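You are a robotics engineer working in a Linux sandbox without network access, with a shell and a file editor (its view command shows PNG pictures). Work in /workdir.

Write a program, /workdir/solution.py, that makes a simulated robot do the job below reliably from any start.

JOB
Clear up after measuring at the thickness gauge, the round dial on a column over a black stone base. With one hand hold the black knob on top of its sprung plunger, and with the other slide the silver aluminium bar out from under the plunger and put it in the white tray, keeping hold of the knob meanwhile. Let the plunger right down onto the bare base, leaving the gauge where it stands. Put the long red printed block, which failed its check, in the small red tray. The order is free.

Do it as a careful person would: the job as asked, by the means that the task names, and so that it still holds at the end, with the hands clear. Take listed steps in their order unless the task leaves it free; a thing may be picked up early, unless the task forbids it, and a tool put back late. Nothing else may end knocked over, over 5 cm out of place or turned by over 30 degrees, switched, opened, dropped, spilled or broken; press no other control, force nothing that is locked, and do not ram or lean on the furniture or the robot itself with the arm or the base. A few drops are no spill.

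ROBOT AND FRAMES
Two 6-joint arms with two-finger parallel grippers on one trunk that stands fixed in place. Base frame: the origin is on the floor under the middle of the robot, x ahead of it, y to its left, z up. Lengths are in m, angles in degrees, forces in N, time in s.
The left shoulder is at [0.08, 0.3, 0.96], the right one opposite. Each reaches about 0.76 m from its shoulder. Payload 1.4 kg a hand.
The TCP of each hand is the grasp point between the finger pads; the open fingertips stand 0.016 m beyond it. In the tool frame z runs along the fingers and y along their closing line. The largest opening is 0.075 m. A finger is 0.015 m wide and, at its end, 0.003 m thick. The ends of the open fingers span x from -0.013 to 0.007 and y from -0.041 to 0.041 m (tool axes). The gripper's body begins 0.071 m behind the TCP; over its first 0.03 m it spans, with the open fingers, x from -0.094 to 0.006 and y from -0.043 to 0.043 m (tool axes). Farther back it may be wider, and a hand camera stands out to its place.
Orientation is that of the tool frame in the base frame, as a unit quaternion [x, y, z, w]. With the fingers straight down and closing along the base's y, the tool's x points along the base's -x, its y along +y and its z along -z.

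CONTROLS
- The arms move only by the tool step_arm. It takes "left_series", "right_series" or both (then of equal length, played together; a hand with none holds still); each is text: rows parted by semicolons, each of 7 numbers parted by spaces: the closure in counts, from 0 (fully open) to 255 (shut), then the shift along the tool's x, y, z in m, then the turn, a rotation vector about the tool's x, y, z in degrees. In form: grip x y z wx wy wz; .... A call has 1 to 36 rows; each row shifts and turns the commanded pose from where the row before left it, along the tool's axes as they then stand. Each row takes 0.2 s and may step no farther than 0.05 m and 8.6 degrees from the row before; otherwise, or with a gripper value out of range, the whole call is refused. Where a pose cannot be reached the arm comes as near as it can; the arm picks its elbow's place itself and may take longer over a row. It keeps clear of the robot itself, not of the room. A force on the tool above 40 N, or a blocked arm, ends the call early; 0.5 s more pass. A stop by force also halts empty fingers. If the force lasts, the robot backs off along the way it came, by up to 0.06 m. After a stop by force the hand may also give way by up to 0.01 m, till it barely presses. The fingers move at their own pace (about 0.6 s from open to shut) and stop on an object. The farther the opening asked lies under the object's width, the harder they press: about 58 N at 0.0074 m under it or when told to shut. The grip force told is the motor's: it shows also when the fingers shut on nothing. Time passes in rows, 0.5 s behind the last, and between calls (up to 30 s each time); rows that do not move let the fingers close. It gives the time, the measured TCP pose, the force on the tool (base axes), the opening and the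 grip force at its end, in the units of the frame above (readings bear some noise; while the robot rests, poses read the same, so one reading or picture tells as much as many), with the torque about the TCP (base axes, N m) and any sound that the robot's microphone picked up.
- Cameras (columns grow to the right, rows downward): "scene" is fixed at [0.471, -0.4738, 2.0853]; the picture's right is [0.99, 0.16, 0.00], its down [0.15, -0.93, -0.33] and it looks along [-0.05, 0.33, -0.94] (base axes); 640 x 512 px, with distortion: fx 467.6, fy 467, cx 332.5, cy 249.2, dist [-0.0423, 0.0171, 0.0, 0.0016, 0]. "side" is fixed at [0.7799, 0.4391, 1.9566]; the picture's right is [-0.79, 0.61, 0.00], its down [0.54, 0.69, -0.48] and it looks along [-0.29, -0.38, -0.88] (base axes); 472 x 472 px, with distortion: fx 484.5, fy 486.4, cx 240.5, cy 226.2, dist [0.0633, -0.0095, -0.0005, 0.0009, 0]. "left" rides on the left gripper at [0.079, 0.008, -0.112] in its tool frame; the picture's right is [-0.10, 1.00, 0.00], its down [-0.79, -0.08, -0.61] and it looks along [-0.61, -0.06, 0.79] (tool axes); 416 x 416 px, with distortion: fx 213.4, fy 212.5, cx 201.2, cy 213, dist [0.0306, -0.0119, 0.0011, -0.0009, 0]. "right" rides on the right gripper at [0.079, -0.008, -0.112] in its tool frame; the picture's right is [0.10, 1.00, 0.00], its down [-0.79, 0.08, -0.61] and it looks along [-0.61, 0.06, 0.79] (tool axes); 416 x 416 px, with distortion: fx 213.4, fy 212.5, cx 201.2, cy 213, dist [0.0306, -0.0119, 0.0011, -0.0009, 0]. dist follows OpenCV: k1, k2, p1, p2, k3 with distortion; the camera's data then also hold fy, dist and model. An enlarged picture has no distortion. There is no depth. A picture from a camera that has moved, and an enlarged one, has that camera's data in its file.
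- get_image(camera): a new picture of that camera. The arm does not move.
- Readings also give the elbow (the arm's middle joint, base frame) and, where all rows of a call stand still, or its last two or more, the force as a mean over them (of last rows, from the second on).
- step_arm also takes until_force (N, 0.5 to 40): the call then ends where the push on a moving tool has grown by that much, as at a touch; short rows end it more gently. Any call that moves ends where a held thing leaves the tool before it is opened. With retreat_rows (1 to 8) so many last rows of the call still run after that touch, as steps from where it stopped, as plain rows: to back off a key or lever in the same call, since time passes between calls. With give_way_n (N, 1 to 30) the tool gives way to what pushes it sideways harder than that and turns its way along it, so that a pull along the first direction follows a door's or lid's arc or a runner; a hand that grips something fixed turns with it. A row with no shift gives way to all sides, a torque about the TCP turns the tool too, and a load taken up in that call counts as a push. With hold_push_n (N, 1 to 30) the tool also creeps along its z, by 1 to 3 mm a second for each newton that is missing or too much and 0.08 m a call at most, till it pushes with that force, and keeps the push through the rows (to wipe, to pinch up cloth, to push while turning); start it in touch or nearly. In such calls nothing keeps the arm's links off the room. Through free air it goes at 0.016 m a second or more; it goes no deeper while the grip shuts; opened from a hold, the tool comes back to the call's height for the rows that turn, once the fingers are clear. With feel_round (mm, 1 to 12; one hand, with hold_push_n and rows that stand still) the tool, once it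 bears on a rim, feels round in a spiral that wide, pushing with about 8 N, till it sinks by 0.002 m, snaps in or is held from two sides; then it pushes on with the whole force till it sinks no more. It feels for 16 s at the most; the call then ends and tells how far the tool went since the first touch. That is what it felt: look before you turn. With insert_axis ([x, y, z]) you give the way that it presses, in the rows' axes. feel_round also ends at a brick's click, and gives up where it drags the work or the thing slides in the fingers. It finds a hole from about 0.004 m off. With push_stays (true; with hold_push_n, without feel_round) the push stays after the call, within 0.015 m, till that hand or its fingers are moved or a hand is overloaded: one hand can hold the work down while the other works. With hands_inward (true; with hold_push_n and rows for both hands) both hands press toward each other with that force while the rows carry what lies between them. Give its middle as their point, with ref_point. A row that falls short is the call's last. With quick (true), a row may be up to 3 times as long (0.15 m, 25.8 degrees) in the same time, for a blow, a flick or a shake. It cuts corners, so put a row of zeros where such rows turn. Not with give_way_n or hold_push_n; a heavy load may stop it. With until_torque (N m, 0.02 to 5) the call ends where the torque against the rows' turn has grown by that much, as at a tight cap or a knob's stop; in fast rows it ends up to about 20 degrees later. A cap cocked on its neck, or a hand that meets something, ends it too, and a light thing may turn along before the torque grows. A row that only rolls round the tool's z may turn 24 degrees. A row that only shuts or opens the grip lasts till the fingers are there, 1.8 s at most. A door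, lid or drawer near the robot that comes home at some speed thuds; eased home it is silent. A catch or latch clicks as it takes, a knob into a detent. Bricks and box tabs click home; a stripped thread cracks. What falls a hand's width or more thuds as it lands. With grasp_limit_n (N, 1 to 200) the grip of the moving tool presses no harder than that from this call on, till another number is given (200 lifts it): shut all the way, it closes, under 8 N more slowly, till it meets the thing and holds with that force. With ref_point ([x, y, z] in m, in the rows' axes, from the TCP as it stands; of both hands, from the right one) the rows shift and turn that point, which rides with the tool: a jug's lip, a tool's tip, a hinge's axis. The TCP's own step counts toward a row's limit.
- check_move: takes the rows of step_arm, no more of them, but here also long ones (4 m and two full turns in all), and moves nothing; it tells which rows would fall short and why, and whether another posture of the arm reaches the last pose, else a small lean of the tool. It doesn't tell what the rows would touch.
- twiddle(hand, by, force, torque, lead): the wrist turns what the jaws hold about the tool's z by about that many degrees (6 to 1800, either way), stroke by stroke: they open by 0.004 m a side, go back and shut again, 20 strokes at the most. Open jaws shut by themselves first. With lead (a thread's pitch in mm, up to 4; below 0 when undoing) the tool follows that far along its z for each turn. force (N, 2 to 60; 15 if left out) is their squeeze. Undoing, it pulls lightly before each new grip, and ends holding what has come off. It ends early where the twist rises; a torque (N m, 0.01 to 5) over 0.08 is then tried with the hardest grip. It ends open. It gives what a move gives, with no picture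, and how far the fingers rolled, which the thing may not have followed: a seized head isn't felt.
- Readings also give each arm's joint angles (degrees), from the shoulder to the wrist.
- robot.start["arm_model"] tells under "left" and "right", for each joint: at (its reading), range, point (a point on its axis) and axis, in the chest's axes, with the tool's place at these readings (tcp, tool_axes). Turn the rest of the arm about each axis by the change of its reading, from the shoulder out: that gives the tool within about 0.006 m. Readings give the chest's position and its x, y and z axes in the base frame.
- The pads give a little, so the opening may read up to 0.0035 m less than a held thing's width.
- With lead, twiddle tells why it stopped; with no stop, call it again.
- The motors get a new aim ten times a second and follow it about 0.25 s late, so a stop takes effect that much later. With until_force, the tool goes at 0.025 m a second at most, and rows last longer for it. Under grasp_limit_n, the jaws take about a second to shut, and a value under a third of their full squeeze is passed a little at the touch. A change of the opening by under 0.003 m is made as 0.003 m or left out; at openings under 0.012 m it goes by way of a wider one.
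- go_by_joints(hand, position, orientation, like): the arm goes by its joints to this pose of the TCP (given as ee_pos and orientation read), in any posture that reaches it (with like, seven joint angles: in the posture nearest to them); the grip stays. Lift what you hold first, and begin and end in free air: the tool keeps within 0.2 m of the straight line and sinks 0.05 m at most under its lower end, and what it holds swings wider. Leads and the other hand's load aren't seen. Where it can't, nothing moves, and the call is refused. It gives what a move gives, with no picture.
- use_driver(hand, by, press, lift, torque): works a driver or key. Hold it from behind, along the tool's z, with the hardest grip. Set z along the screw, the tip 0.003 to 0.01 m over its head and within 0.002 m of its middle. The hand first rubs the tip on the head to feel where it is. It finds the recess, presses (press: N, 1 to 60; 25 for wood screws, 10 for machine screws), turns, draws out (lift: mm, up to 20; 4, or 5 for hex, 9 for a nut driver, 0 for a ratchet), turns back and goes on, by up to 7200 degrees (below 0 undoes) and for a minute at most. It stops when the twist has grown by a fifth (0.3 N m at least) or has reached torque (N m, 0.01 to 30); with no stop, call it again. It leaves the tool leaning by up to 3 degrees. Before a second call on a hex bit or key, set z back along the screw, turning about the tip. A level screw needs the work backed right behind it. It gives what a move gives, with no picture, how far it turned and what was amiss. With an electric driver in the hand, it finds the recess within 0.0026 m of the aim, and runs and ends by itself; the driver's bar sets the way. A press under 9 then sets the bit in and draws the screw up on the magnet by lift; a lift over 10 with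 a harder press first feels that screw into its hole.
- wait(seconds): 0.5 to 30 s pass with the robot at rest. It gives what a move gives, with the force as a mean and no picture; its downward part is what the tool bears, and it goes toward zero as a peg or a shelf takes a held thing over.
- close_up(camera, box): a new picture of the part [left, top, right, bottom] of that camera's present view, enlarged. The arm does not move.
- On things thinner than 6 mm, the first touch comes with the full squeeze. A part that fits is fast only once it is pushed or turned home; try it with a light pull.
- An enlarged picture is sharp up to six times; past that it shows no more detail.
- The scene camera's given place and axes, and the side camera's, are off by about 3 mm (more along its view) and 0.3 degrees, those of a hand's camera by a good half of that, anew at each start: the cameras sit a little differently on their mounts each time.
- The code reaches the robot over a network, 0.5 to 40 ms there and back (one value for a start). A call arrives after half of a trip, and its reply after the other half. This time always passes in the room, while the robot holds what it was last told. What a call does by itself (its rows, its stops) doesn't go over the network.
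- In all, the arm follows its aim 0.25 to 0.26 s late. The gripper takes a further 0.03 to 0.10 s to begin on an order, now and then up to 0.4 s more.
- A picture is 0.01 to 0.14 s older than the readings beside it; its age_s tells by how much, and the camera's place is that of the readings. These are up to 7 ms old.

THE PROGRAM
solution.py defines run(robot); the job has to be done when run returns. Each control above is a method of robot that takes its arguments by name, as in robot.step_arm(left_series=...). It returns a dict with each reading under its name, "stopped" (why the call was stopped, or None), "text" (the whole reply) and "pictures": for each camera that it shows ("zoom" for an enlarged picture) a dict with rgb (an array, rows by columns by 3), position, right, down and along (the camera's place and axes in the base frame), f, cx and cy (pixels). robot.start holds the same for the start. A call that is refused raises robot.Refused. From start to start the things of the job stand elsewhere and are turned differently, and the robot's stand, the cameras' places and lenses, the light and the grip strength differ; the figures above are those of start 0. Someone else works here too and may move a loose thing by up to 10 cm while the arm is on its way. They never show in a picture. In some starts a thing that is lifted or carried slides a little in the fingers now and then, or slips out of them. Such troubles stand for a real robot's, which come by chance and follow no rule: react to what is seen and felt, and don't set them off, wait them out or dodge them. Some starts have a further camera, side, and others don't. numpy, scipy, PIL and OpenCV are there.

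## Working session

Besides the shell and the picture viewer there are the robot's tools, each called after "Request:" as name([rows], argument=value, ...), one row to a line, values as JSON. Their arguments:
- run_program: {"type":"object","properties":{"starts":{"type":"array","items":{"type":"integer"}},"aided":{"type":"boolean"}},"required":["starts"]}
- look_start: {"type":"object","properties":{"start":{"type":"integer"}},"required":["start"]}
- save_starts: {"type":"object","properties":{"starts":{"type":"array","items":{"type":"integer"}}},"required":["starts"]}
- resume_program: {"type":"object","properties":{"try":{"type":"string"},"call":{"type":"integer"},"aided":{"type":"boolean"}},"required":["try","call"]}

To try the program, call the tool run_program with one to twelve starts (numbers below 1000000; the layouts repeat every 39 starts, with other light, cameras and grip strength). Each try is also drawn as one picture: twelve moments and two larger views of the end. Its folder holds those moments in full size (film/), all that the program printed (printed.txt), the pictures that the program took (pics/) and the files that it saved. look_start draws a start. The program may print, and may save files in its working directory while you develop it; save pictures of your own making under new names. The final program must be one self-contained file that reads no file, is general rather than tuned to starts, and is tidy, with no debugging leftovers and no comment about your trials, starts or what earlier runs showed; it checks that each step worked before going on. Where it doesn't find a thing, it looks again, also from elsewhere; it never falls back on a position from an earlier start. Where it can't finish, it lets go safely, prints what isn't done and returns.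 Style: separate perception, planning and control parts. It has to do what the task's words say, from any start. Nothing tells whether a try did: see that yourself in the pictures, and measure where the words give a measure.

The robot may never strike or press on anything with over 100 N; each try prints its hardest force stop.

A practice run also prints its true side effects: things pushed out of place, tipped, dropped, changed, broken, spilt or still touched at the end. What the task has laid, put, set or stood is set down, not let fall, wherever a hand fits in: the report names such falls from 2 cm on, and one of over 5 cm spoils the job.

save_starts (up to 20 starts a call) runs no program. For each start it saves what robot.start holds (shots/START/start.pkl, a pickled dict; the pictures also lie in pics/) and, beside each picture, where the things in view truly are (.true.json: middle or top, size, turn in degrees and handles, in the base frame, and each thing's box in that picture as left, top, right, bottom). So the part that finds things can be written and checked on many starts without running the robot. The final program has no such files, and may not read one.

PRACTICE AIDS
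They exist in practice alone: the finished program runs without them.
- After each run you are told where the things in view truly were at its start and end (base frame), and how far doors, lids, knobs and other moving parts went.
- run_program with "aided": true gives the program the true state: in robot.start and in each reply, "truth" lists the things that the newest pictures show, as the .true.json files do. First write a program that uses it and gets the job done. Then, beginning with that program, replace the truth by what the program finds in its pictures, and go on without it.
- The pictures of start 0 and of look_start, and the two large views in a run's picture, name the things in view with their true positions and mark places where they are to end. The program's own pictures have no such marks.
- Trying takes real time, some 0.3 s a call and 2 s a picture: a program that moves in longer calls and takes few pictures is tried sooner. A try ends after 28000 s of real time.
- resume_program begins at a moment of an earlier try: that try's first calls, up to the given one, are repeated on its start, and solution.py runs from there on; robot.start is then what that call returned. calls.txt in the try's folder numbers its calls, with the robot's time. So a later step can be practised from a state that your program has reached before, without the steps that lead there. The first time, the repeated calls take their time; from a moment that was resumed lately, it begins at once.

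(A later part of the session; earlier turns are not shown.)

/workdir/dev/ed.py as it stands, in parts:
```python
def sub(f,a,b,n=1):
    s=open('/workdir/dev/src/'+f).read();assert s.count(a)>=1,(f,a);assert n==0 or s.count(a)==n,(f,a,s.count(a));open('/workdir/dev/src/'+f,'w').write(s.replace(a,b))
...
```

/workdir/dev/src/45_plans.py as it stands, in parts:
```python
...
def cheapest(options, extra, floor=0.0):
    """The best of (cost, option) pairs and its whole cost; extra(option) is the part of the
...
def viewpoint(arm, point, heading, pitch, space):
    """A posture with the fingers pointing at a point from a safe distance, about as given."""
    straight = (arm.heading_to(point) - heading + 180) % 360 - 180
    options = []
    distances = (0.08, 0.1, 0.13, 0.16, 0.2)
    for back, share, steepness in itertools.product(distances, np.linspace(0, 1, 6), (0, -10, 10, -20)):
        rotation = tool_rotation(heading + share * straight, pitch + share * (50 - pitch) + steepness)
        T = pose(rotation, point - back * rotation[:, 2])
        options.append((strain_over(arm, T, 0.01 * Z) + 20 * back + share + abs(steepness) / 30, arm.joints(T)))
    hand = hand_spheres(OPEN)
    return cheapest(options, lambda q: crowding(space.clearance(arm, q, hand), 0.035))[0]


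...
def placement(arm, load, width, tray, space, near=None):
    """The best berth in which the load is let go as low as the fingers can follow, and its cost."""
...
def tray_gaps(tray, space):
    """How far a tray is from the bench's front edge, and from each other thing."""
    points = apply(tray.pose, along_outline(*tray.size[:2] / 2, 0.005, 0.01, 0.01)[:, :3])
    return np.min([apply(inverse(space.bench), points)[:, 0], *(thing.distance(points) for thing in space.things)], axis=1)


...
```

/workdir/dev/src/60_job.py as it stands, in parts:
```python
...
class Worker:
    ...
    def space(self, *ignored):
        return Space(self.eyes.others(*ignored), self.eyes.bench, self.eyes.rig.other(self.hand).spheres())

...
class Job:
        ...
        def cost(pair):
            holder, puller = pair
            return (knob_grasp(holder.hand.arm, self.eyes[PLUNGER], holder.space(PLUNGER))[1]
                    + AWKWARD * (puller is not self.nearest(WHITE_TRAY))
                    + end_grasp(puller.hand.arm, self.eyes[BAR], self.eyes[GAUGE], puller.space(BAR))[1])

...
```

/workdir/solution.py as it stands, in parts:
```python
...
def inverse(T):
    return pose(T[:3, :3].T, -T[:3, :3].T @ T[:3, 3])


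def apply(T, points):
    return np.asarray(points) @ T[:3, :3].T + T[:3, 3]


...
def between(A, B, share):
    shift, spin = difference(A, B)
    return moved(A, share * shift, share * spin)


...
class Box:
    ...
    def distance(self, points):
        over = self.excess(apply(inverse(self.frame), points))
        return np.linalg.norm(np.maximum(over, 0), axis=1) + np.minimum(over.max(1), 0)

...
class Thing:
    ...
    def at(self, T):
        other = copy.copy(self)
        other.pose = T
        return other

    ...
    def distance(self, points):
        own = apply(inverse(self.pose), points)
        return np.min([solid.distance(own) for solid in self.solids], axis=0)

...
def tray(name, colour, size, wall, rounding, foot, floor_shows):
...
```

```bash
cd /workdir/dev; sed -n 40,400p src/10_geometry.py
```

```text
def standing(x, y, yaw, z=BENCH):
    return pose(turn(Z, yaw), (x, y, z))


def inverse(T):
    return pose(T[:3, :3].T, -T[:3, :3].T @ T[:3, 3])


def apply(T, points):
    return np.asarray(points) @ T[:3, :3].T + T[:3, 3]


def shifted(T, shift):
    return pose(T[:3, :3], T[:3, 3] + shift)


def swivel(point, degrees, axis=Z):
    """A turn about a line through a point, by default the upright one."""
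    rotation = turn(axis, degrees)
    return pose(rotation, point - rotation @ point)


def yaw_of(T):
    return np.degrees(np.arctan2(T[1, 0], T[0, 0]))


def difference(A, B):
    """The shift (m) and the rotation vector (degrees) that lead from A to B, in base axes."""
    spin = Rotation.from_matrix(B[:3, :3] @ A[:3, :3].T).as_rotvec()
    return B[:3, 3] - A[:3, 3], np.degrees(spin)


def apart(A, B):
    shift, spin = difference(A, B)
    return np.linalg.norm(shift), np.linalg.norm(spin)


def moved(T, shift, spin):
    return pose(turn(spin, 1) @ T[:3, :3], T[:3, 3] + shift)


def between(A, B, share):
    shift, spin = difference(A, B)
    return moved(A, share * shift, share * spin)


def along_line(a, b, spacing):
    """Evenly spread points on a line, each with the line's direction."""
    a, b = np.asarray(a, float), np.asarray(b, float)
    length = np.linalg.norm(b - a)
    count = max(1, int(length / spacing))
    points = a + np.outer((np.arange(count) + 0.5) / count, b - a)
    return np.hstack([points, np.tile((b - a) / length, (count, 1))])


def along_outline(half_x, half_y, radius, z, spacing):
    """Points and directions round a level rectangle with rounded corners (or a circle)."""
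    samples = []
    cx, cy = half_x - radius, half_y - radius
    centres = np.array([(cx, cy, z), (-cx, cy, z), (-cx, -cy, z), (cx, -cy, z)])
    count = max(1, int(radius * np.pi / 2 / spacing))
    for k in range(4):
        angle = (k + (np.arange(count) + 0.5) / count) * np.pi / 2
        out = np.stack([np.cos(angle), np.sin(angle), 0 * angle], 1)
        samples.append(np.hstack([centres[k] + radius * out, np.cross(Z, out)]))
        side = radius * turn(Z, 90 * (k + 1))[:, 0]
        a, b = centres[k] + side, centres[(k + 1) % 4] + side
        if np.linalg.norm(b - a) > spacing:
            samples.append(along_line(a, b, spacing))
    return np.vstack(samples)


class Box:
    """A box, given by its extents in the frame of its thing, or in a frame set in that."""

    def __init__(self, x, y, z, drawn=True, frame=np.eye(4)):
        extent = np.array([x, y, z], float)
        self.frame = frame @ pose(place=extent.mean(1))
        self.half = (extent[:, 1] - extent[:, 0]) / 2
        self.drawn = drawn

    def corners(self):
        return apply(self.frame, self.half * list(itertools.product((-1, 1), repeat=3)))

    def excess(self, p):
        return np.abs(p) - self.half

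    def distance(self, points):
        over = self.excess(apply(inverse(self.frame), points))
        return np.linalg.norm(np.maximum(over, 0), axis=1) + np.minimum(over.max(1), 0)

    def passage(self, eye, rays, half):
        """Where rays from the eye enter and leave, as shares of their length."""
        a, b = (-half - eye) / rays, (half - eye) / rays
        return np.minimum(a, b).max(1), np.maximum(a, b).min(1)

    def hides(self, eye, points):
        to_own = inverse(self.frame)
        eye = apply(to_own, eye)
        rays = apply(to_own, points) - eye + 1e-9
        enter, leave = self.passage(eye, rays, np.maximum(self.half - 0.0003, 0.0002))
        return (enter < leave) & (enter < 1) & (leave > 0)

    def own_edges(self, eye, spacing):
        lines = []
        for axis in range(3):
            for signs in itertools.product((-1, 1), repeat=2):
                middle = np.insert(signs, axis, 0) * self.half
                reach = np.eye(3)[axis] * max(self.half[axis] - 0.0015, 0.0005)
                lines.append(along_line(middle - reach, middle + reach, spacing))
        return np.vstack(lines)

    def edges(self, eye, spacing):
        own = self.own_edges(apply(inverse(self.frame), eye), spacing)
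        return np.hstack([apply(self.frame, own[:, :3]), own[:, 3:] @ self.frame[:3, :3].T])


class Cylinder(Box):
    """A cylinder, upright unless it is given another rotation."""

    def __init__(self, centre, radius, length, rotation=np.eye(3)):
        self.frame = pose(rotation, centre)
        self.half = np.array([radius, radius, length / 2])
        self.drawn = True

    def excess(self, p):
        return np.stack([np.hypot(p[:, 0], p[:, 1]), np.abs(p[:, 2])], 1) - self.half[1:]

    def passage(self, eye, rays, half):
        enter, leave = super().passage(eye, rays, half)
        a, b = (rays[:, :2] ** 2).sum(1), rays[:, :2] @ eye[:2]
        root = np.sqrt(np.maximum(b * b - a * (eye[:2] @ eye[:2] - half[0] ** 2), 0))
        return np.maximum(enter, (-b - root) / a), np.minimum(leave, (-b + root) / a)

    def own_edges(self, eye, spacing):
        radius, _, end = self.half
        lines = [along_outline(radius, radius, radius, z, spacing) for z in (-end, end)]
        away = np.hypot(eye[0], eye[1])
        if away > radius:
            for sign in (-1, 1):
                angle = np.arctan2(eye[1], eye[0]) + sign * np.arccos(radius / away)
                at = radius * np.array([np.cos(angle), np.sin(angle), 0])
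                lines.append(along_line(at - end * Z, at + end * Z, spacing))
        return np.vstack(lines)


class Wire(Box):
    """A line through some points; it shows, but hides nothing."""

    def __init__(self, points):
        self.frame, self.points, self.drawn = pose(), points, True

    def hides(self, eye, points):
        return np.zeros(len(points), bool)

    def own_edges(self, eye, spacing):
        return np.vstack([along_line(a, b, spacing) for a, b in zip(self.points, self.points[1:])])


class Fillet:
    """A rounded edge that runs level round a rectangle with rounded corners."""

    def __init__(self, half_x, half_y, rounding, z, radius):
        self.outline, self.radius = (half_x - radius, half_y - radius, rounding - radius, z), radius

    def edges(self, eye, spacing):
        line = along_outline(*self.outline, spacing)
        aside = np.cross(line[:, 3:], line[:, :3] - eye)
        aside = np.pad(self.radius * aside / np.linalg.norm(aside, axis=1, keepdims=True), ((0, 0), (0, 3)))
        return np.vstack([line + aside, line - aside]) if self.radius else line


class Flanks:
    """The upright silhouettes of a wall that runs round a rectangle with rounded corners."""

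    def __init__(self, half_x, half_y, rounding, low, high):
        self.ring, self.rise = along_outline(half_x, half_y, rounding, low, 0.001)[:, :3], (high - low) * Z

    def edges(self, eye, spacing):
        rays = self.ring - eye
        bearing = np.arctan2(rays @ np.cross(Z, eye), -rays[:, :2] @ eye[:2])
        return np.vstack([along_line(at, at + self.rise, spacing)
                          for at in self.ring[[bearing.argmin(), bearing.argmax()]]])


class Thing:
    """Solids and further visible outlines, with a pose whose origin is the middle of the foot.
    A tray also has points within its walls."""

    def __init__(self, name, colour, size, solids, outlines=(), walls=()):
        self.name, self.colour, self.size = name, colour, np.array(size)
        self.solids, self.outlines, self.walls = solids, list(outlines), walls
        self.pose = None

    def at(self, T):
        other = copy.copy(self)
        other.pose = T
        return other

    @property
    def middle(self):
        return apply(self.pose, self.size[2] / 2 * Z)

    @property
    def level(self):
        return bool(self.pose[2, 2] > np.cos(np.radians(6)))

    def resting(self, z=BENCH):
        """The thing as it would lie on a level surface right under it."""
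        return self.at(standing(*self.middle[:2], yaw_of(self.pose), z))

    def tipped(self, axis, degrees):
        """The thing turned about one of its own axes, with its lowest corner as high as before."""
        other = self.at(swivel(self.middle, degrees, self.pose[:3, :3] @ axis) @ self.pose)
        return other.at(shifted(other.pose, (self.corners()[:, 2].min() - other.corners()[:, 2].min()) * Z))

    def corners(self):
        return apply(self.pose, np.vstack([solid.corners() for solid in self.solids]))

    def distance(self, points):
        own = apply(inverse(self.pose), points)
        return np.min([solid.distance(own) for solid in self.solids], axis=0)

    def hides(self, eye, points):
        to_own = inverse(self.pose)
        eye, own = apply(to_own, eye), apply(to_own, points)
        return np.any([solid.hides(eye, own) for solid in self.solids], axis=0)

    def edges(self, eye, spacing):
        """Points on all edges that could show from the eye, and the edges' directions there."""
        eye = apply(inverse(self.pose), eye)
        parts = [solid for solid in self.solids if solid.drawn] + self.outlines
        own = np.vstack([part.edges(eye, spacing) for part in parts])
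        return apply(self.pose, own[:, :3]), own[:, 3:] @ self.pose[:3, :3].T


def lies_in(thing, tray):
    """Whether a thing lies flat on the floor of a tray."""
    own = apply(inverse(tray.pose), thing.corners())
    return (np.abs(own[:, :2]) < tray.size[:2] / 2 + 0.002).all() and own[:, 2].max() < thing.size[2] + 0.01


def bedded(thing, tray):
    """A thing as it would lie flat on the floor of a tray, as near as can be to where it is."""
    own = inverse(tray.pose) @ thing.resting().pose
    play = np.maximum(tray.size[:2] / 2 - TRAY_WALL - np.abs(own[:2, :2]) @ thing.size[:2] / 2, 0)
    return thing.at(tray.pose @ pose(own[:3, :3], (*np.clip(own[:2, 3], -play, play), TRAY_FLOOR)))


def overlap(things, others):
    """How deep the walls of trays reach into any of the things."""
    return max([0, *(-thing.distance(apply(tray.pose, tray.walls)).min() for tray in things + others
                     for thing in things if len(tray.walls) and not len(thing.walls))])


def is_over(thing, other):
    """Whether the middle of a thing is over the footprint of another."""
    return bool((np.abs(apply(inverse(other.pose), thing.middle)[:2]) < other.size[:2] / 2).all())


def lies_on(thing, other):
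    return thing.level and is_over(thing, other)


def bearers(thing, others):
    """The nearest of the others, in a list, if the thing lies on or in it, or leans against it."""
    points = thing.edges(Z, 0.008)[0]
    under = [other for other in others if is_over(thing, other)]
    nearest = sorted(others, key=lambda other: other.distance(points).min())
    return (under or ([] if thing.level else nearest))[:1]


def tray(name, colour, size, wall, rounding, foot, floor_shows):
    a, b, height = size[0] / 2, size[1] / 2, size[2]
    upright = (foot, height - wall / 4)
    solids = [Box((foot - a, a - foot), (foot - b, b - foot), (0, TRAY_FLOOR), False)]
    ring = np.array([(a, rounding - b), (a, b - rounding), (a - rounding, b), (rounding - a, b)])
    ring = np.vstack([ring, -ring])
    for start, (dx, dy) in zip(ring, np.roll(ring, -1, 0) - ring):
        frame = standing(*start, np.degrees(np.arctan2(dy, dx)), 0)
        solids.append(Box((0, np.hypot(dx, dy)), (0, wall), upright, False, frame))
    outlines = [Fillet(a, b, rounding, height - wall / 2, wall / 2), Fillet(a, b, rounding, foot, foot),
                Flanks(a, b, rounding, *upright)]
    if floor_shows:
        outlines.append(Fillet(a - wall, b - wall, rounding - wall, TRAY_FLOOR, 0))
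    walls = [along_outline(a - wall / 2, b - wall / 2, rounding - wall / 2, z, 0.008)[:, :3]
             for z in (height / 2, height - wall / 2)]
    return Thing(name, colour, size, solids, outlines, np.vstack(walls))


def block(length, width, height):
    solid = Box((-length / 2, length / 2), (-width / 2, width / 2), (0, height))
    return Thing("block", "red", (length, width, height), [solid])


def slotted_bar(length, width):
    """A square bar with a tapering slot along each side."""
    end, half = length / 2, width / 2
    side = half * np.array([(0, -1, 1), (0, -0.355, 1), (0, -0.2, 0.7), (0, 0.2, 0.7), (0, 0.355, 1)])
    profile = np.vstack([side @ turn(X, 90 * k) for k in range(4)]) + half * Z
    outlines = [Wire(np.vstack([profile, profile[:1]]) + x * X) for x in (-end, end)]
    outlines += [Wire([point - end * X, point + end * X]) for k, point in enumerate(profile) if k % 5 not in (2, 3)]
    return Thing("bar", "pale", (length, width, width), [Box((-end, end), (-half, half), (0, width), False)], outlines)


# The gauge's x points from the dial's face to the column. Its plunger is a thing of its
# own, with the origin under the foot.
STONE = 0.04                       # height of the gauge's base
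PLUNGER_X = -0.033
KNOB_HEIGHT = 0.2045               # of the knob's middle over the plunger's foot
KNOB_WIDTH = 0.022
GAUGE = Thing("gauge", "black", (0.16, 0.11, 0.23), [
    Box((-0.08, 0.08), (-0.055, 0.055), (0, STONE)),
    Cylinder((0.056, 0, 0.135), 0.009, 0.19),                             # column
    Box((-0.021, 0.07), (-0.013, 0.013), (0.152, 0.1715)),                # arm
    Box((0.014, 0.046), (-0.011, 0.011), (0.17, 0.184), False),           # power switch
    Cylinder((-0.034, 0, 0.16), 0.0382, 0.026, turn(Y, 90)),              # dial
    Box((-0.0478, -0.047), (-0.0265, 0.0265), (0.16, 0.182)),             # display
    Box((-0.053, -0.047), (-0.009, 0.009), (0.137, 0.149), False)])       # zero button
PLUNGER = Thing("plunger", "black", (KNOB_WIDTH, KNOB_WIDTH, 0.214), [
    Cylinder((0, 0, 0.0015), 0.004, 0.003),
    Cylinder((0, 0, 0.1), 0.0023, 0.192),
    Cylinder((0, 0, KNOB_HEIGHT), 0.0109, 0.018)])
BAR = slotted_bar(0.12, 0.02)
BLOCK, BLOCK_ON_SIDE = block(0.07, 0.04, 0.025), block(0.07, 0.025, 0.04)
TRAY_WALL, TRAY_FLOOR = 0.0023, 0.003
WHITE_TRAY = tray("white tray", "pale", (0.13, 0.11, 0.0396), 0.0018, 0.0098, 0.0023, False)
RED_TRAY = tray("red tray", "red", (0.08, 0.056, 0.026), TRAY_WALL, 0.0057, 0.0022, True)


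def stances(kind):
    """The shapes that a thing has as it lies on one or another of its faces."""
    return [BLOCK, BLOCK_ON_SIDE] if kind.name == BLOCK.name else [kind]


def brim(thing):
    """The height of a thing; of the gauge, that of its base."""
    return min(thing.size[2], STONE)
```

```bash
cd /workdir/dev; sed -n 1,94p src/20_picture.py; cat src/25_search.py; ./mk.sh final; python /tmp/unused.py; awk 'length>125' ../solution.py | wc -l;  awk 'length>120' ../solution.py | wc -l; grep -n -i "start\b.*[0-9][0-9][0-9]\|trial\|debug\|layout\|open(" ../solution.py | grep -v "hand.open\|def open" | head
```

```text
# ======================================================================================
# Perception: pictures, and fitting the shapes to the edges in them
# ======================================================================================

FAINT = 0.012                      # slope of log brightness per pixel that half counts as an edge
BY_CHANCE = 0.45                   # share of a thing's edges that a wrong fit may find borne out


def sample(image, uv):
    """Bilinear values of an image at a two-dimensional array of pixel positions."""
    return cv2.remap(image, uv.astype(np.float32), None, cv2.INTER_LINEAR)


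class Picture:
    """An undistorted picture with its camera."""

    def __init__(self, data):
        self.rgb = np.asarray(data["rgb"])
        self.eye = np.array(data["position"], float)
        self.axes = np.array([data["right"], data["down"], data["along"]], float)
        self.f = data["f"]
        self.centre = np.array([data["cx"], data["cy"]]) - 0.5
        self.size = np.array(self.rgb.shape[1::-1])
        self.covered = np.zeros(self.rgb.shape[:2], np.uint8)
        self._slopes, self._fields = None, {}

    def move(self, T):
        self.eye, self.axes = apply(T, self.eye), self.axes @ T[:3, :3].T

    def depth(self, points):
        return (points - self.eye) @ self.axes[2]

    def project(self, points):
        own = (points - self.eye) @ self.axes.T
        return self.centre + self.f * own[..., :2] / np.maximum(own[..., 2:], 0.01)

    def on_level(self, uv, z):
        """The points at height z that show at these pixels."""
        uv = np.asarray(uv, float)
        rays = (uv - self.centre) / self.f @ self.axes[:2] + self.axes[2]
        return self.eye + rays * (z - self.eye[2]) / rays[..., 2:]

    def fill(self, mask, points, value=1):
        """Paints the convex hull of some points."""
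        hull = cv2.convexHull(np.round(self.project(points)).astype(np.int32))
        cv2.fillConvexPoly(mask, hull, value)

    def shows(self, points, border=3):
        """Which points lie in the picture and are not covered by the robot."""
        uv = np.round(self.project(points)).astype(int)
        inside = (uv >= border).all(1) & (uv < self.size - border).all(1) & (self.depth(points) > 0.02)
        uv = np.clip(uv, 0, self.size - 1)
        return inside & (self.covered[uv[:, 1], uv[:, 0]] == 0)

    @property
    def slopes(self):
        """Slopes of each colour's log brightness along the columns and along the rows."""
        if self._slopes is None:
            level = cv2.GaussianBlur(np.log(self.rgb.astype(np.float32) + 25), (0, 0), 0.8)
            self._slopes = [cv2.Sobel(level, -1, 1 - k, k, scale=0.125) for k in (0, 1)]
        return self._slopes

    def edge_field(self, blur):
        """Thinned edges as blurred vectors of doubled angle; plain texture averages out in it."""
        if not self._fields:
            gx, gy = self.slopes
            doubled = np.dstack([(gx * gx - gy * gy).mean(2), (2 * gx * gy).mean(2)])
            doubled = cv2.GaussianBlur(doubled, (0, 0), 0.7)
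            power = np.linalg.norm(doubled, axis=2) + 1e-12
            angle = np.arctan2(doubled[..., 1], doubled[..., 0]) / 2
            grid = np.dstack(np.meshgrid(*map(np.arange, self.size)))
            across = np.dstack([np.cos(angle), np.sin(angle)])
            crest = (power >= sample(power, grid + across)) & (power >= sample(power, grid - across))
            self._fields[0] = doubled * (crest / (power + FAINT ** 2))[..., None]
        if blur not in self._fields:
            self._fields[blur] = cv2.GaussianBlur(self._fields[0], (0, 0), blur) * np.float32(2.5 * blur)
        return self._fields[blur]

    def edges_across(self, uv, normals, reach):
        """Offsets and strengths (0 to 1) of the edges that cross short lines along the normals."""
        offsets = np.arange(-reach, reach + 0.1, 0.5)
        tangents = normals[:, ::-1] * (1, -1)
        line = uv[:, None] + offsets[:, None] * normals[:, None]
        gx, gy = (sum(sample(g, line + k * tangents[:, None]) for k in (-1.5, 0, 1.5)) / 3 for g in self.slopes)
        nx, ny = normals[:, 0, None, None], normals[:, 1, None, None]
        across = np.sqrt(((gx * nx + gy * ny) ** 2).mean(2))
        lengthwise = np.sqrt(((gx * ny - gy * nx) ** 2).mean(2))
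        before, here, after = across[:, :-2], across[:, 1:-1], across[:, 2:]
        power = np.maximum(here - 1.5 * lengthwise[:, 1:-1], 0) ** 2
        strength = power / (power + FAINT ** 2) * ((here >= before) & (here > after))
        fine = 0.25 * (after - before) / np.maximum(2 * here - before - after, 1e-9)
        return offsets[1:-1] + np.clip(fine, -0.25, 0.25), strength


# ======================================================================================
# Perception: where in a picture a thing may be
# ======================================================================================

MAP_CORNER, MAP_CELLS, MAP_STEP = np.array([0.2, -0.96]), (360, 850), 0.002
SEARCH_RADIUS = 0.82               # from the nearer shoulder
SEARCH_DEPTH = 0.36                # from the bench's front edge


def likeness(rgb, colour):
    """How well each pixel goes with a colour, from 0 to 1. Glare may lighten black and red."""
    r, g, b = np.moveaxis(rgb.astype(np.float32) + 6, -1, 0)
    if colour == "red":
        return np.clip(((r - g - np.abs(g - b)) / (r + g) - 0.04) / 0.08, 0, 1)
    lightness = (r + g + b) / np.percentile(r + g + b, 70)
    greyness = np.clip((np.minimum(np.minimum(r, g), b) / np.maximum(np.maximum(r, g), b) - 0.55) / 0.15, 0, 1)
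    return greyness * (np.clip(1.5 - lightness, 0.5, 1) if colour == "black" else np.clip(lightness / 0.2 - 1, 0, 1))


def colour_share(picture, thing, in_front=()):
    """How well the middle of a thing's place in a picture goes with its colour."""
    mask = np.zeros_like(picture.covered)
    picture.fill(mask, thing.middle + 0.8 * (thing.corners() - thing.middle))
    for other in in_front:
        picture.fill(mask, other.corners(), 0)
    mask = (mask > 0) & (picture.covered == 0)
    return likeness(picture.rgb, thing.colour)[mask].mean() if mask.any() else 0.0


def overflow(picture, thing, others):
    """What is taken off the block's support because its colour goes on beyond its outline."""
    if thing.name != BLOCK.name:
        return 0.0
    band, own = np.zeros_like(picture.covered), thing.solids[0].corners() - thing.size[2] / 2 * Z
    for margin, value in ((0.012, 1), (0.003, 0)):
        picture.fill(band, thing.middle + (own + margin * np.sign(own)) @ thing.pose[:3, :3].T, value)
    for other in others:
        if other.colour == thing.colour:
            picture.fill(band, other.corners(), 0)
    band = (band > 0) & (picture.covered == 0)
    return 1.5 * likeness(picture.rgb, thing.colour)[band].mean() if band.any() else 0.0


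def open_share(picture, thing, others):
    """The share of a thing's edges that neither the robot nor other things would hide."""
    points = thing.edges(picture.eye, 0.003)[0]
    points = points[~thing.hides(picture.eye, points)]
    return np.all([picture.shows(points)] + [~other.hides(picture.eye, points) for other in others], axis=0).mean()


def rectangles(picture, thing, height, bench, count):
    """Poses on the bench at which the picture shows the thing's footprint at the given height."""
    cells = np.dstack(np.meshgrid(*map(np.arange, MAP_CELLS)))
    ground = np.dstack([MAP_CORNER + MAP_STEP * cells, np.full(cells.shape[:2], BENCH + height)])
    uv = picture.project(ground)
    visible = picture.shows(ground.reshape(-1, 3)).reshape(cells.shape[:2])
    view = Picture(dict(rgb=sample(picture.rgb, uv), position=Z, right=X, down=Y, along=Z, f=1, cx=0, cy=0))
    field = view.edge_field(1.5) * visible[..., None]
    half = thing.size[:2] / 2
    coloured = sample(likeness(picture.rgb, thing.colour), uv) * visible
    weight = np.minimum(cv2.blur(coloured, (int(2 * half[1] / MAP_STEP),) * 2) / 0.7, 1)
    weight *= np.hypot(ground[..., 0] - 0.08, np.abs(ground[..., 1]) - 0.3) < SEARCH_RADIUS
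    if bench is not None:
        depth = apply(inverse(bench), ground)[..., 0]
        weight *= (depth > 0.005) & (depth < SEARCH_DEPTH)

    outline = along_outline(*half, 0.003, 0, MAP_STEP)
    reach = int(np.hypot(*half) / MAP_STEP) + 2
    best, best_yaw = np.zeros_like(coloured), np.zeros_like(coloured)
    for yaw in np.arange(-90, 90, 90 / int(reach * 0.6)):
        points, directions = (part @ turn(Z, yaw).T for part in np.hsplit(outline, 2))
        column, row = np.round(points[:, :2] / MAP_STEP + reach).astype(int).T
        angle = 2 * np.arctan2(directions[:, 0], -directions[:, 1])
        kernel = np.zeros((2 * reach + 1, 2 * reach + 1, 2), np.float32)
        np.add.at(kernel, (row, column), np.stack([np.cos(angle), np.sin(angle)], 1) / len(outline))
        match = sum(cv2.filter2D(field[..., k], -1, kernel[..., k]) for k in (0, 1))
        best_yaw[match > best] = yaw
        best = np.maximum(best, match)

    best *= weight
    found = []
    while len(found) < count and best.max() > 0.08:
        row, column = np.unravel_index(best.argmax(), best.shape)
        found.append(standing(*ground[row, column, :2], best_yaw[row, column]))
        cv2.circle(best, (int(column), int(row)), 4, 0, -1)
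    return found


def candidates(picture, thing, bench, count):
    """The likeliest few places of a thing on the bench."""
    rated = []
    for T in rectangles(picture, thing, brim(thing), bench, 80):
        fit = Fit(picture, [thing.at(T)], [sliding([0], T[:3, 3], 0.005, 3)])
        fit = fit.refined(fit.amounts, (1.5, 1.0))
        rated.append((fit.score * min(colour_share(picture, fit.things[0]) / 0.7, 1), fit.things[0]))
    best = []
    for _, found in sorted(rated, key=lambda pair: -pair[0]):
        if all(apart(found.pose, other.pose)[0] > 0.025 for other in best):
            best.append(found)
    return best[:count]


def settled(things, supports):
    """Things as they come to rest, let down where they are, on the bench and on what stands there."""
    def cells(points):
        return np.clip(2 * (points[..., :2] - MAP_CORNER) / MAP_STEP, 0, 2 * np.array(MAP_CELLS) - 1).astype(np.int32)

    heights = np.full(2 * np.flip(MAP_CELLS), BENCH)
    solids = [apply(support.pose, solid.corners()) for support in supports for solid in support.solids]
    for corners in sorted(solids, key=lambda corners: corners[:, 2].max()):
        if corners[:, 2].min() < BENCH + 0.01:
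            cv2.fillConvexPoly(heights, cv2.convexHull(cells(corners)), corners[:, 2].max())
    for thing in things:
        spread = [np.linspace(-side / 2, side / 2, int(side / 0.002) + 1) for side in thing.size[:2]]
        underside, tilt = np.array(list(itertools.product(*spread, [-thing.size[2] / 2]))), np.zeros(2)
        for step in (7, 1.2):
            tilts = tilt + step * np.array(list(itertools.product(range(-6, 7), repeat=2)))
            rotations = thing.resting().pose[:3, :3] @ Rotation.from_euler("YX", tilts, degrees=True).as_matrix()
            points = underside @ rotations.transpose(0, 2, 1) + (*thing.middle[:2], 0)
            column, row = np.moveaxis(cells(points), -1, 0)
            levels = (heights[row, column] - points[..., 2]).max(1)
            tilt, rotation = tilts[levels.argmin()], rotations[levels.argmin()]
        yield thing.at(pose(rotation, (*thing.middle[:2], levels.min())) @ pose(place=-thing.size[2] / 2 * Z))


def resting_places(thing, supports, reach):
    """Ways in which a thing may have come to rest within reach of where it was let go, the likeliest first."""
    flat = [bedded(thing, tray) for tray in supports if len(tray.walls) and is_over(thing, tray)]
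    start = (flat + [thing])[0].resting().pose
    moves = itertools.product((0, -1 / 3, 1 / 3, -2 / 3, 2 / 3, -1, 1), (0, -0.4, 0.4), (0, -400, 400))
    yield from flat
    places = [start @ standing(*reach * np.array(move), 0) for move in moves]
    yield from settled([shape.at(place) for shape in stances(thing) for place in places], supports)


2651 ../solution.py
unused ['__getitem__']
own_edges {'eye'}
hides {'eye'}
own_edges {'eye'}
long [(1735, 123), (1742, 124)]
['    """Whether the middle of a thing is over the footprint of another."""', '    """Poses on the bench at which the picture shows the thing\'s footprint at the given height."""', '            print(f"Not done: {what}, because {setback}.")']
0
5
1304:    for via in sorted(filter(allowed, vias), key=lambda via: length(start, via, goal))[:120]:
1326:def low_path(arm, start, goal, hand, space, margin=0.012):
1342:    allowed = passable(arm, (start, goal), hand, space, 0.025)
2447:        hand.creep(shifted(start, way * back + 0.004 * Z), strictness(start, 0.003, 0.002, 0.002), 0)
```

```bash
cd /workdir/dev; awk 'length>120 {print FILENAME":"FNR": "$0}' src/*.py
```

```text
src/45_plans.py:291:     for pitch, inset, share in itertools.product(range(8, 52, 2), np.arange(0.012, 0.05, 0.004), (0, 0.4, 0.7, 0.85, 1)):
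src/45_plans.py:337:     return np.min([apply(inverse(space.bench), points)[:, 0], *(thing.distance(points) for thing in space.things)], axis=1)
src/45_plans.py:344:     return all((tray_gaps(tray.at(between(tray.pose, goal, share)), space) > least).all() for share in np.linspace(0, 1, 9))
src/45_plans.py:416:             laying = [(taking, placement(arm, load, grasp.width, tray.at(T), there)[1]) for taking, grasp, load in loads]
src/60_job.py:591:         least, pair = min(((cost(pair), pair) for pair in itertools.permutations(self.workers)), key=lambda item: item[0])
```

```bash
cd /workdir/dev; export OMP_NUM_THREADS=1; cat > /tmp/e.py <<'E'
from ed import *
sub('45_plans.py','''    options = []
    for pitch, inset, share in itertools.product(range(8, 52, 2), np.arange(0.012, 0.05, 0.004), (0, 0.4, 0.7, 0.85, 1)):''','''    options, insets = [], np.arange(0.012, 0.05, 0.004)
    for pitch, inset, share in itertools.product(range(8, 52, 2), insets, (0, 0.4, 0.7, 0.85, 1)):''')
sub('45_plans.py','''    return np.min([apply(inverse(space.bench), points)[:, 0], *(thing.distance(points) for thing in space.things)], axis=1)''','''    from_edge = apply(inverse(space.bench), points)[:, 0]
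    return np.min([from_edge, *(thing.distance(points) for thing in space.things)], axis=1)''')
sub('45_plans.py','''    return all((tray_gaps(tray.at(between(tray.pose, goal, share)), space) > least).all() for share in np.linspace(0, 1, 9))''','''    stops = [tray.at(between(tray.pose, goal, share)) for share in np.linspace(0, 1, 9)]
    return all((tray_gaps(stop, space) > least).all() for stop in stops)''')
sub('45_plans.py','''            laying = [(taking, placement(arm, load, grasp.width, tray.at(T), there)[1]) for taking, grasp, load in loads]''','''            laying = [(taking, placement(arm, load, grasp.width, tray.at(T), there)[1])
                      for taking, grasp, load in loads]''')
sub('60_job.py','''        least, pair = min(((cost(pair), pair) for pair in itertools.permutations(self.workers)), key=lambda item: item[0])
        if least == np.inf:''','''        pair, _ = cheapest([(0, pair) for pair in itertools.permutations(self.workers)], cost)
        if pair is None:''')
E
PYTHONPATH=.:$PYTHONPATH python /tmp/e.py; ./mk.sh final; python /tmp/unused.py | head -5; rm -rf src_v20; cp -r src src_v20; cp ../solution.py final_v20.py; python -m pyflakes ../solution.py 2>&1 | head; md5sum ../solution.py
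```

```text
2654 ../solution.py
unused ['__getitem__']
own_edges {'eye'}
hides {'eye'}
own_edges {'eye'}
long []
python3.13: No module named pyflakes
6bb4b70731e0a2666c05a606a62d440c  ../solution.py
```

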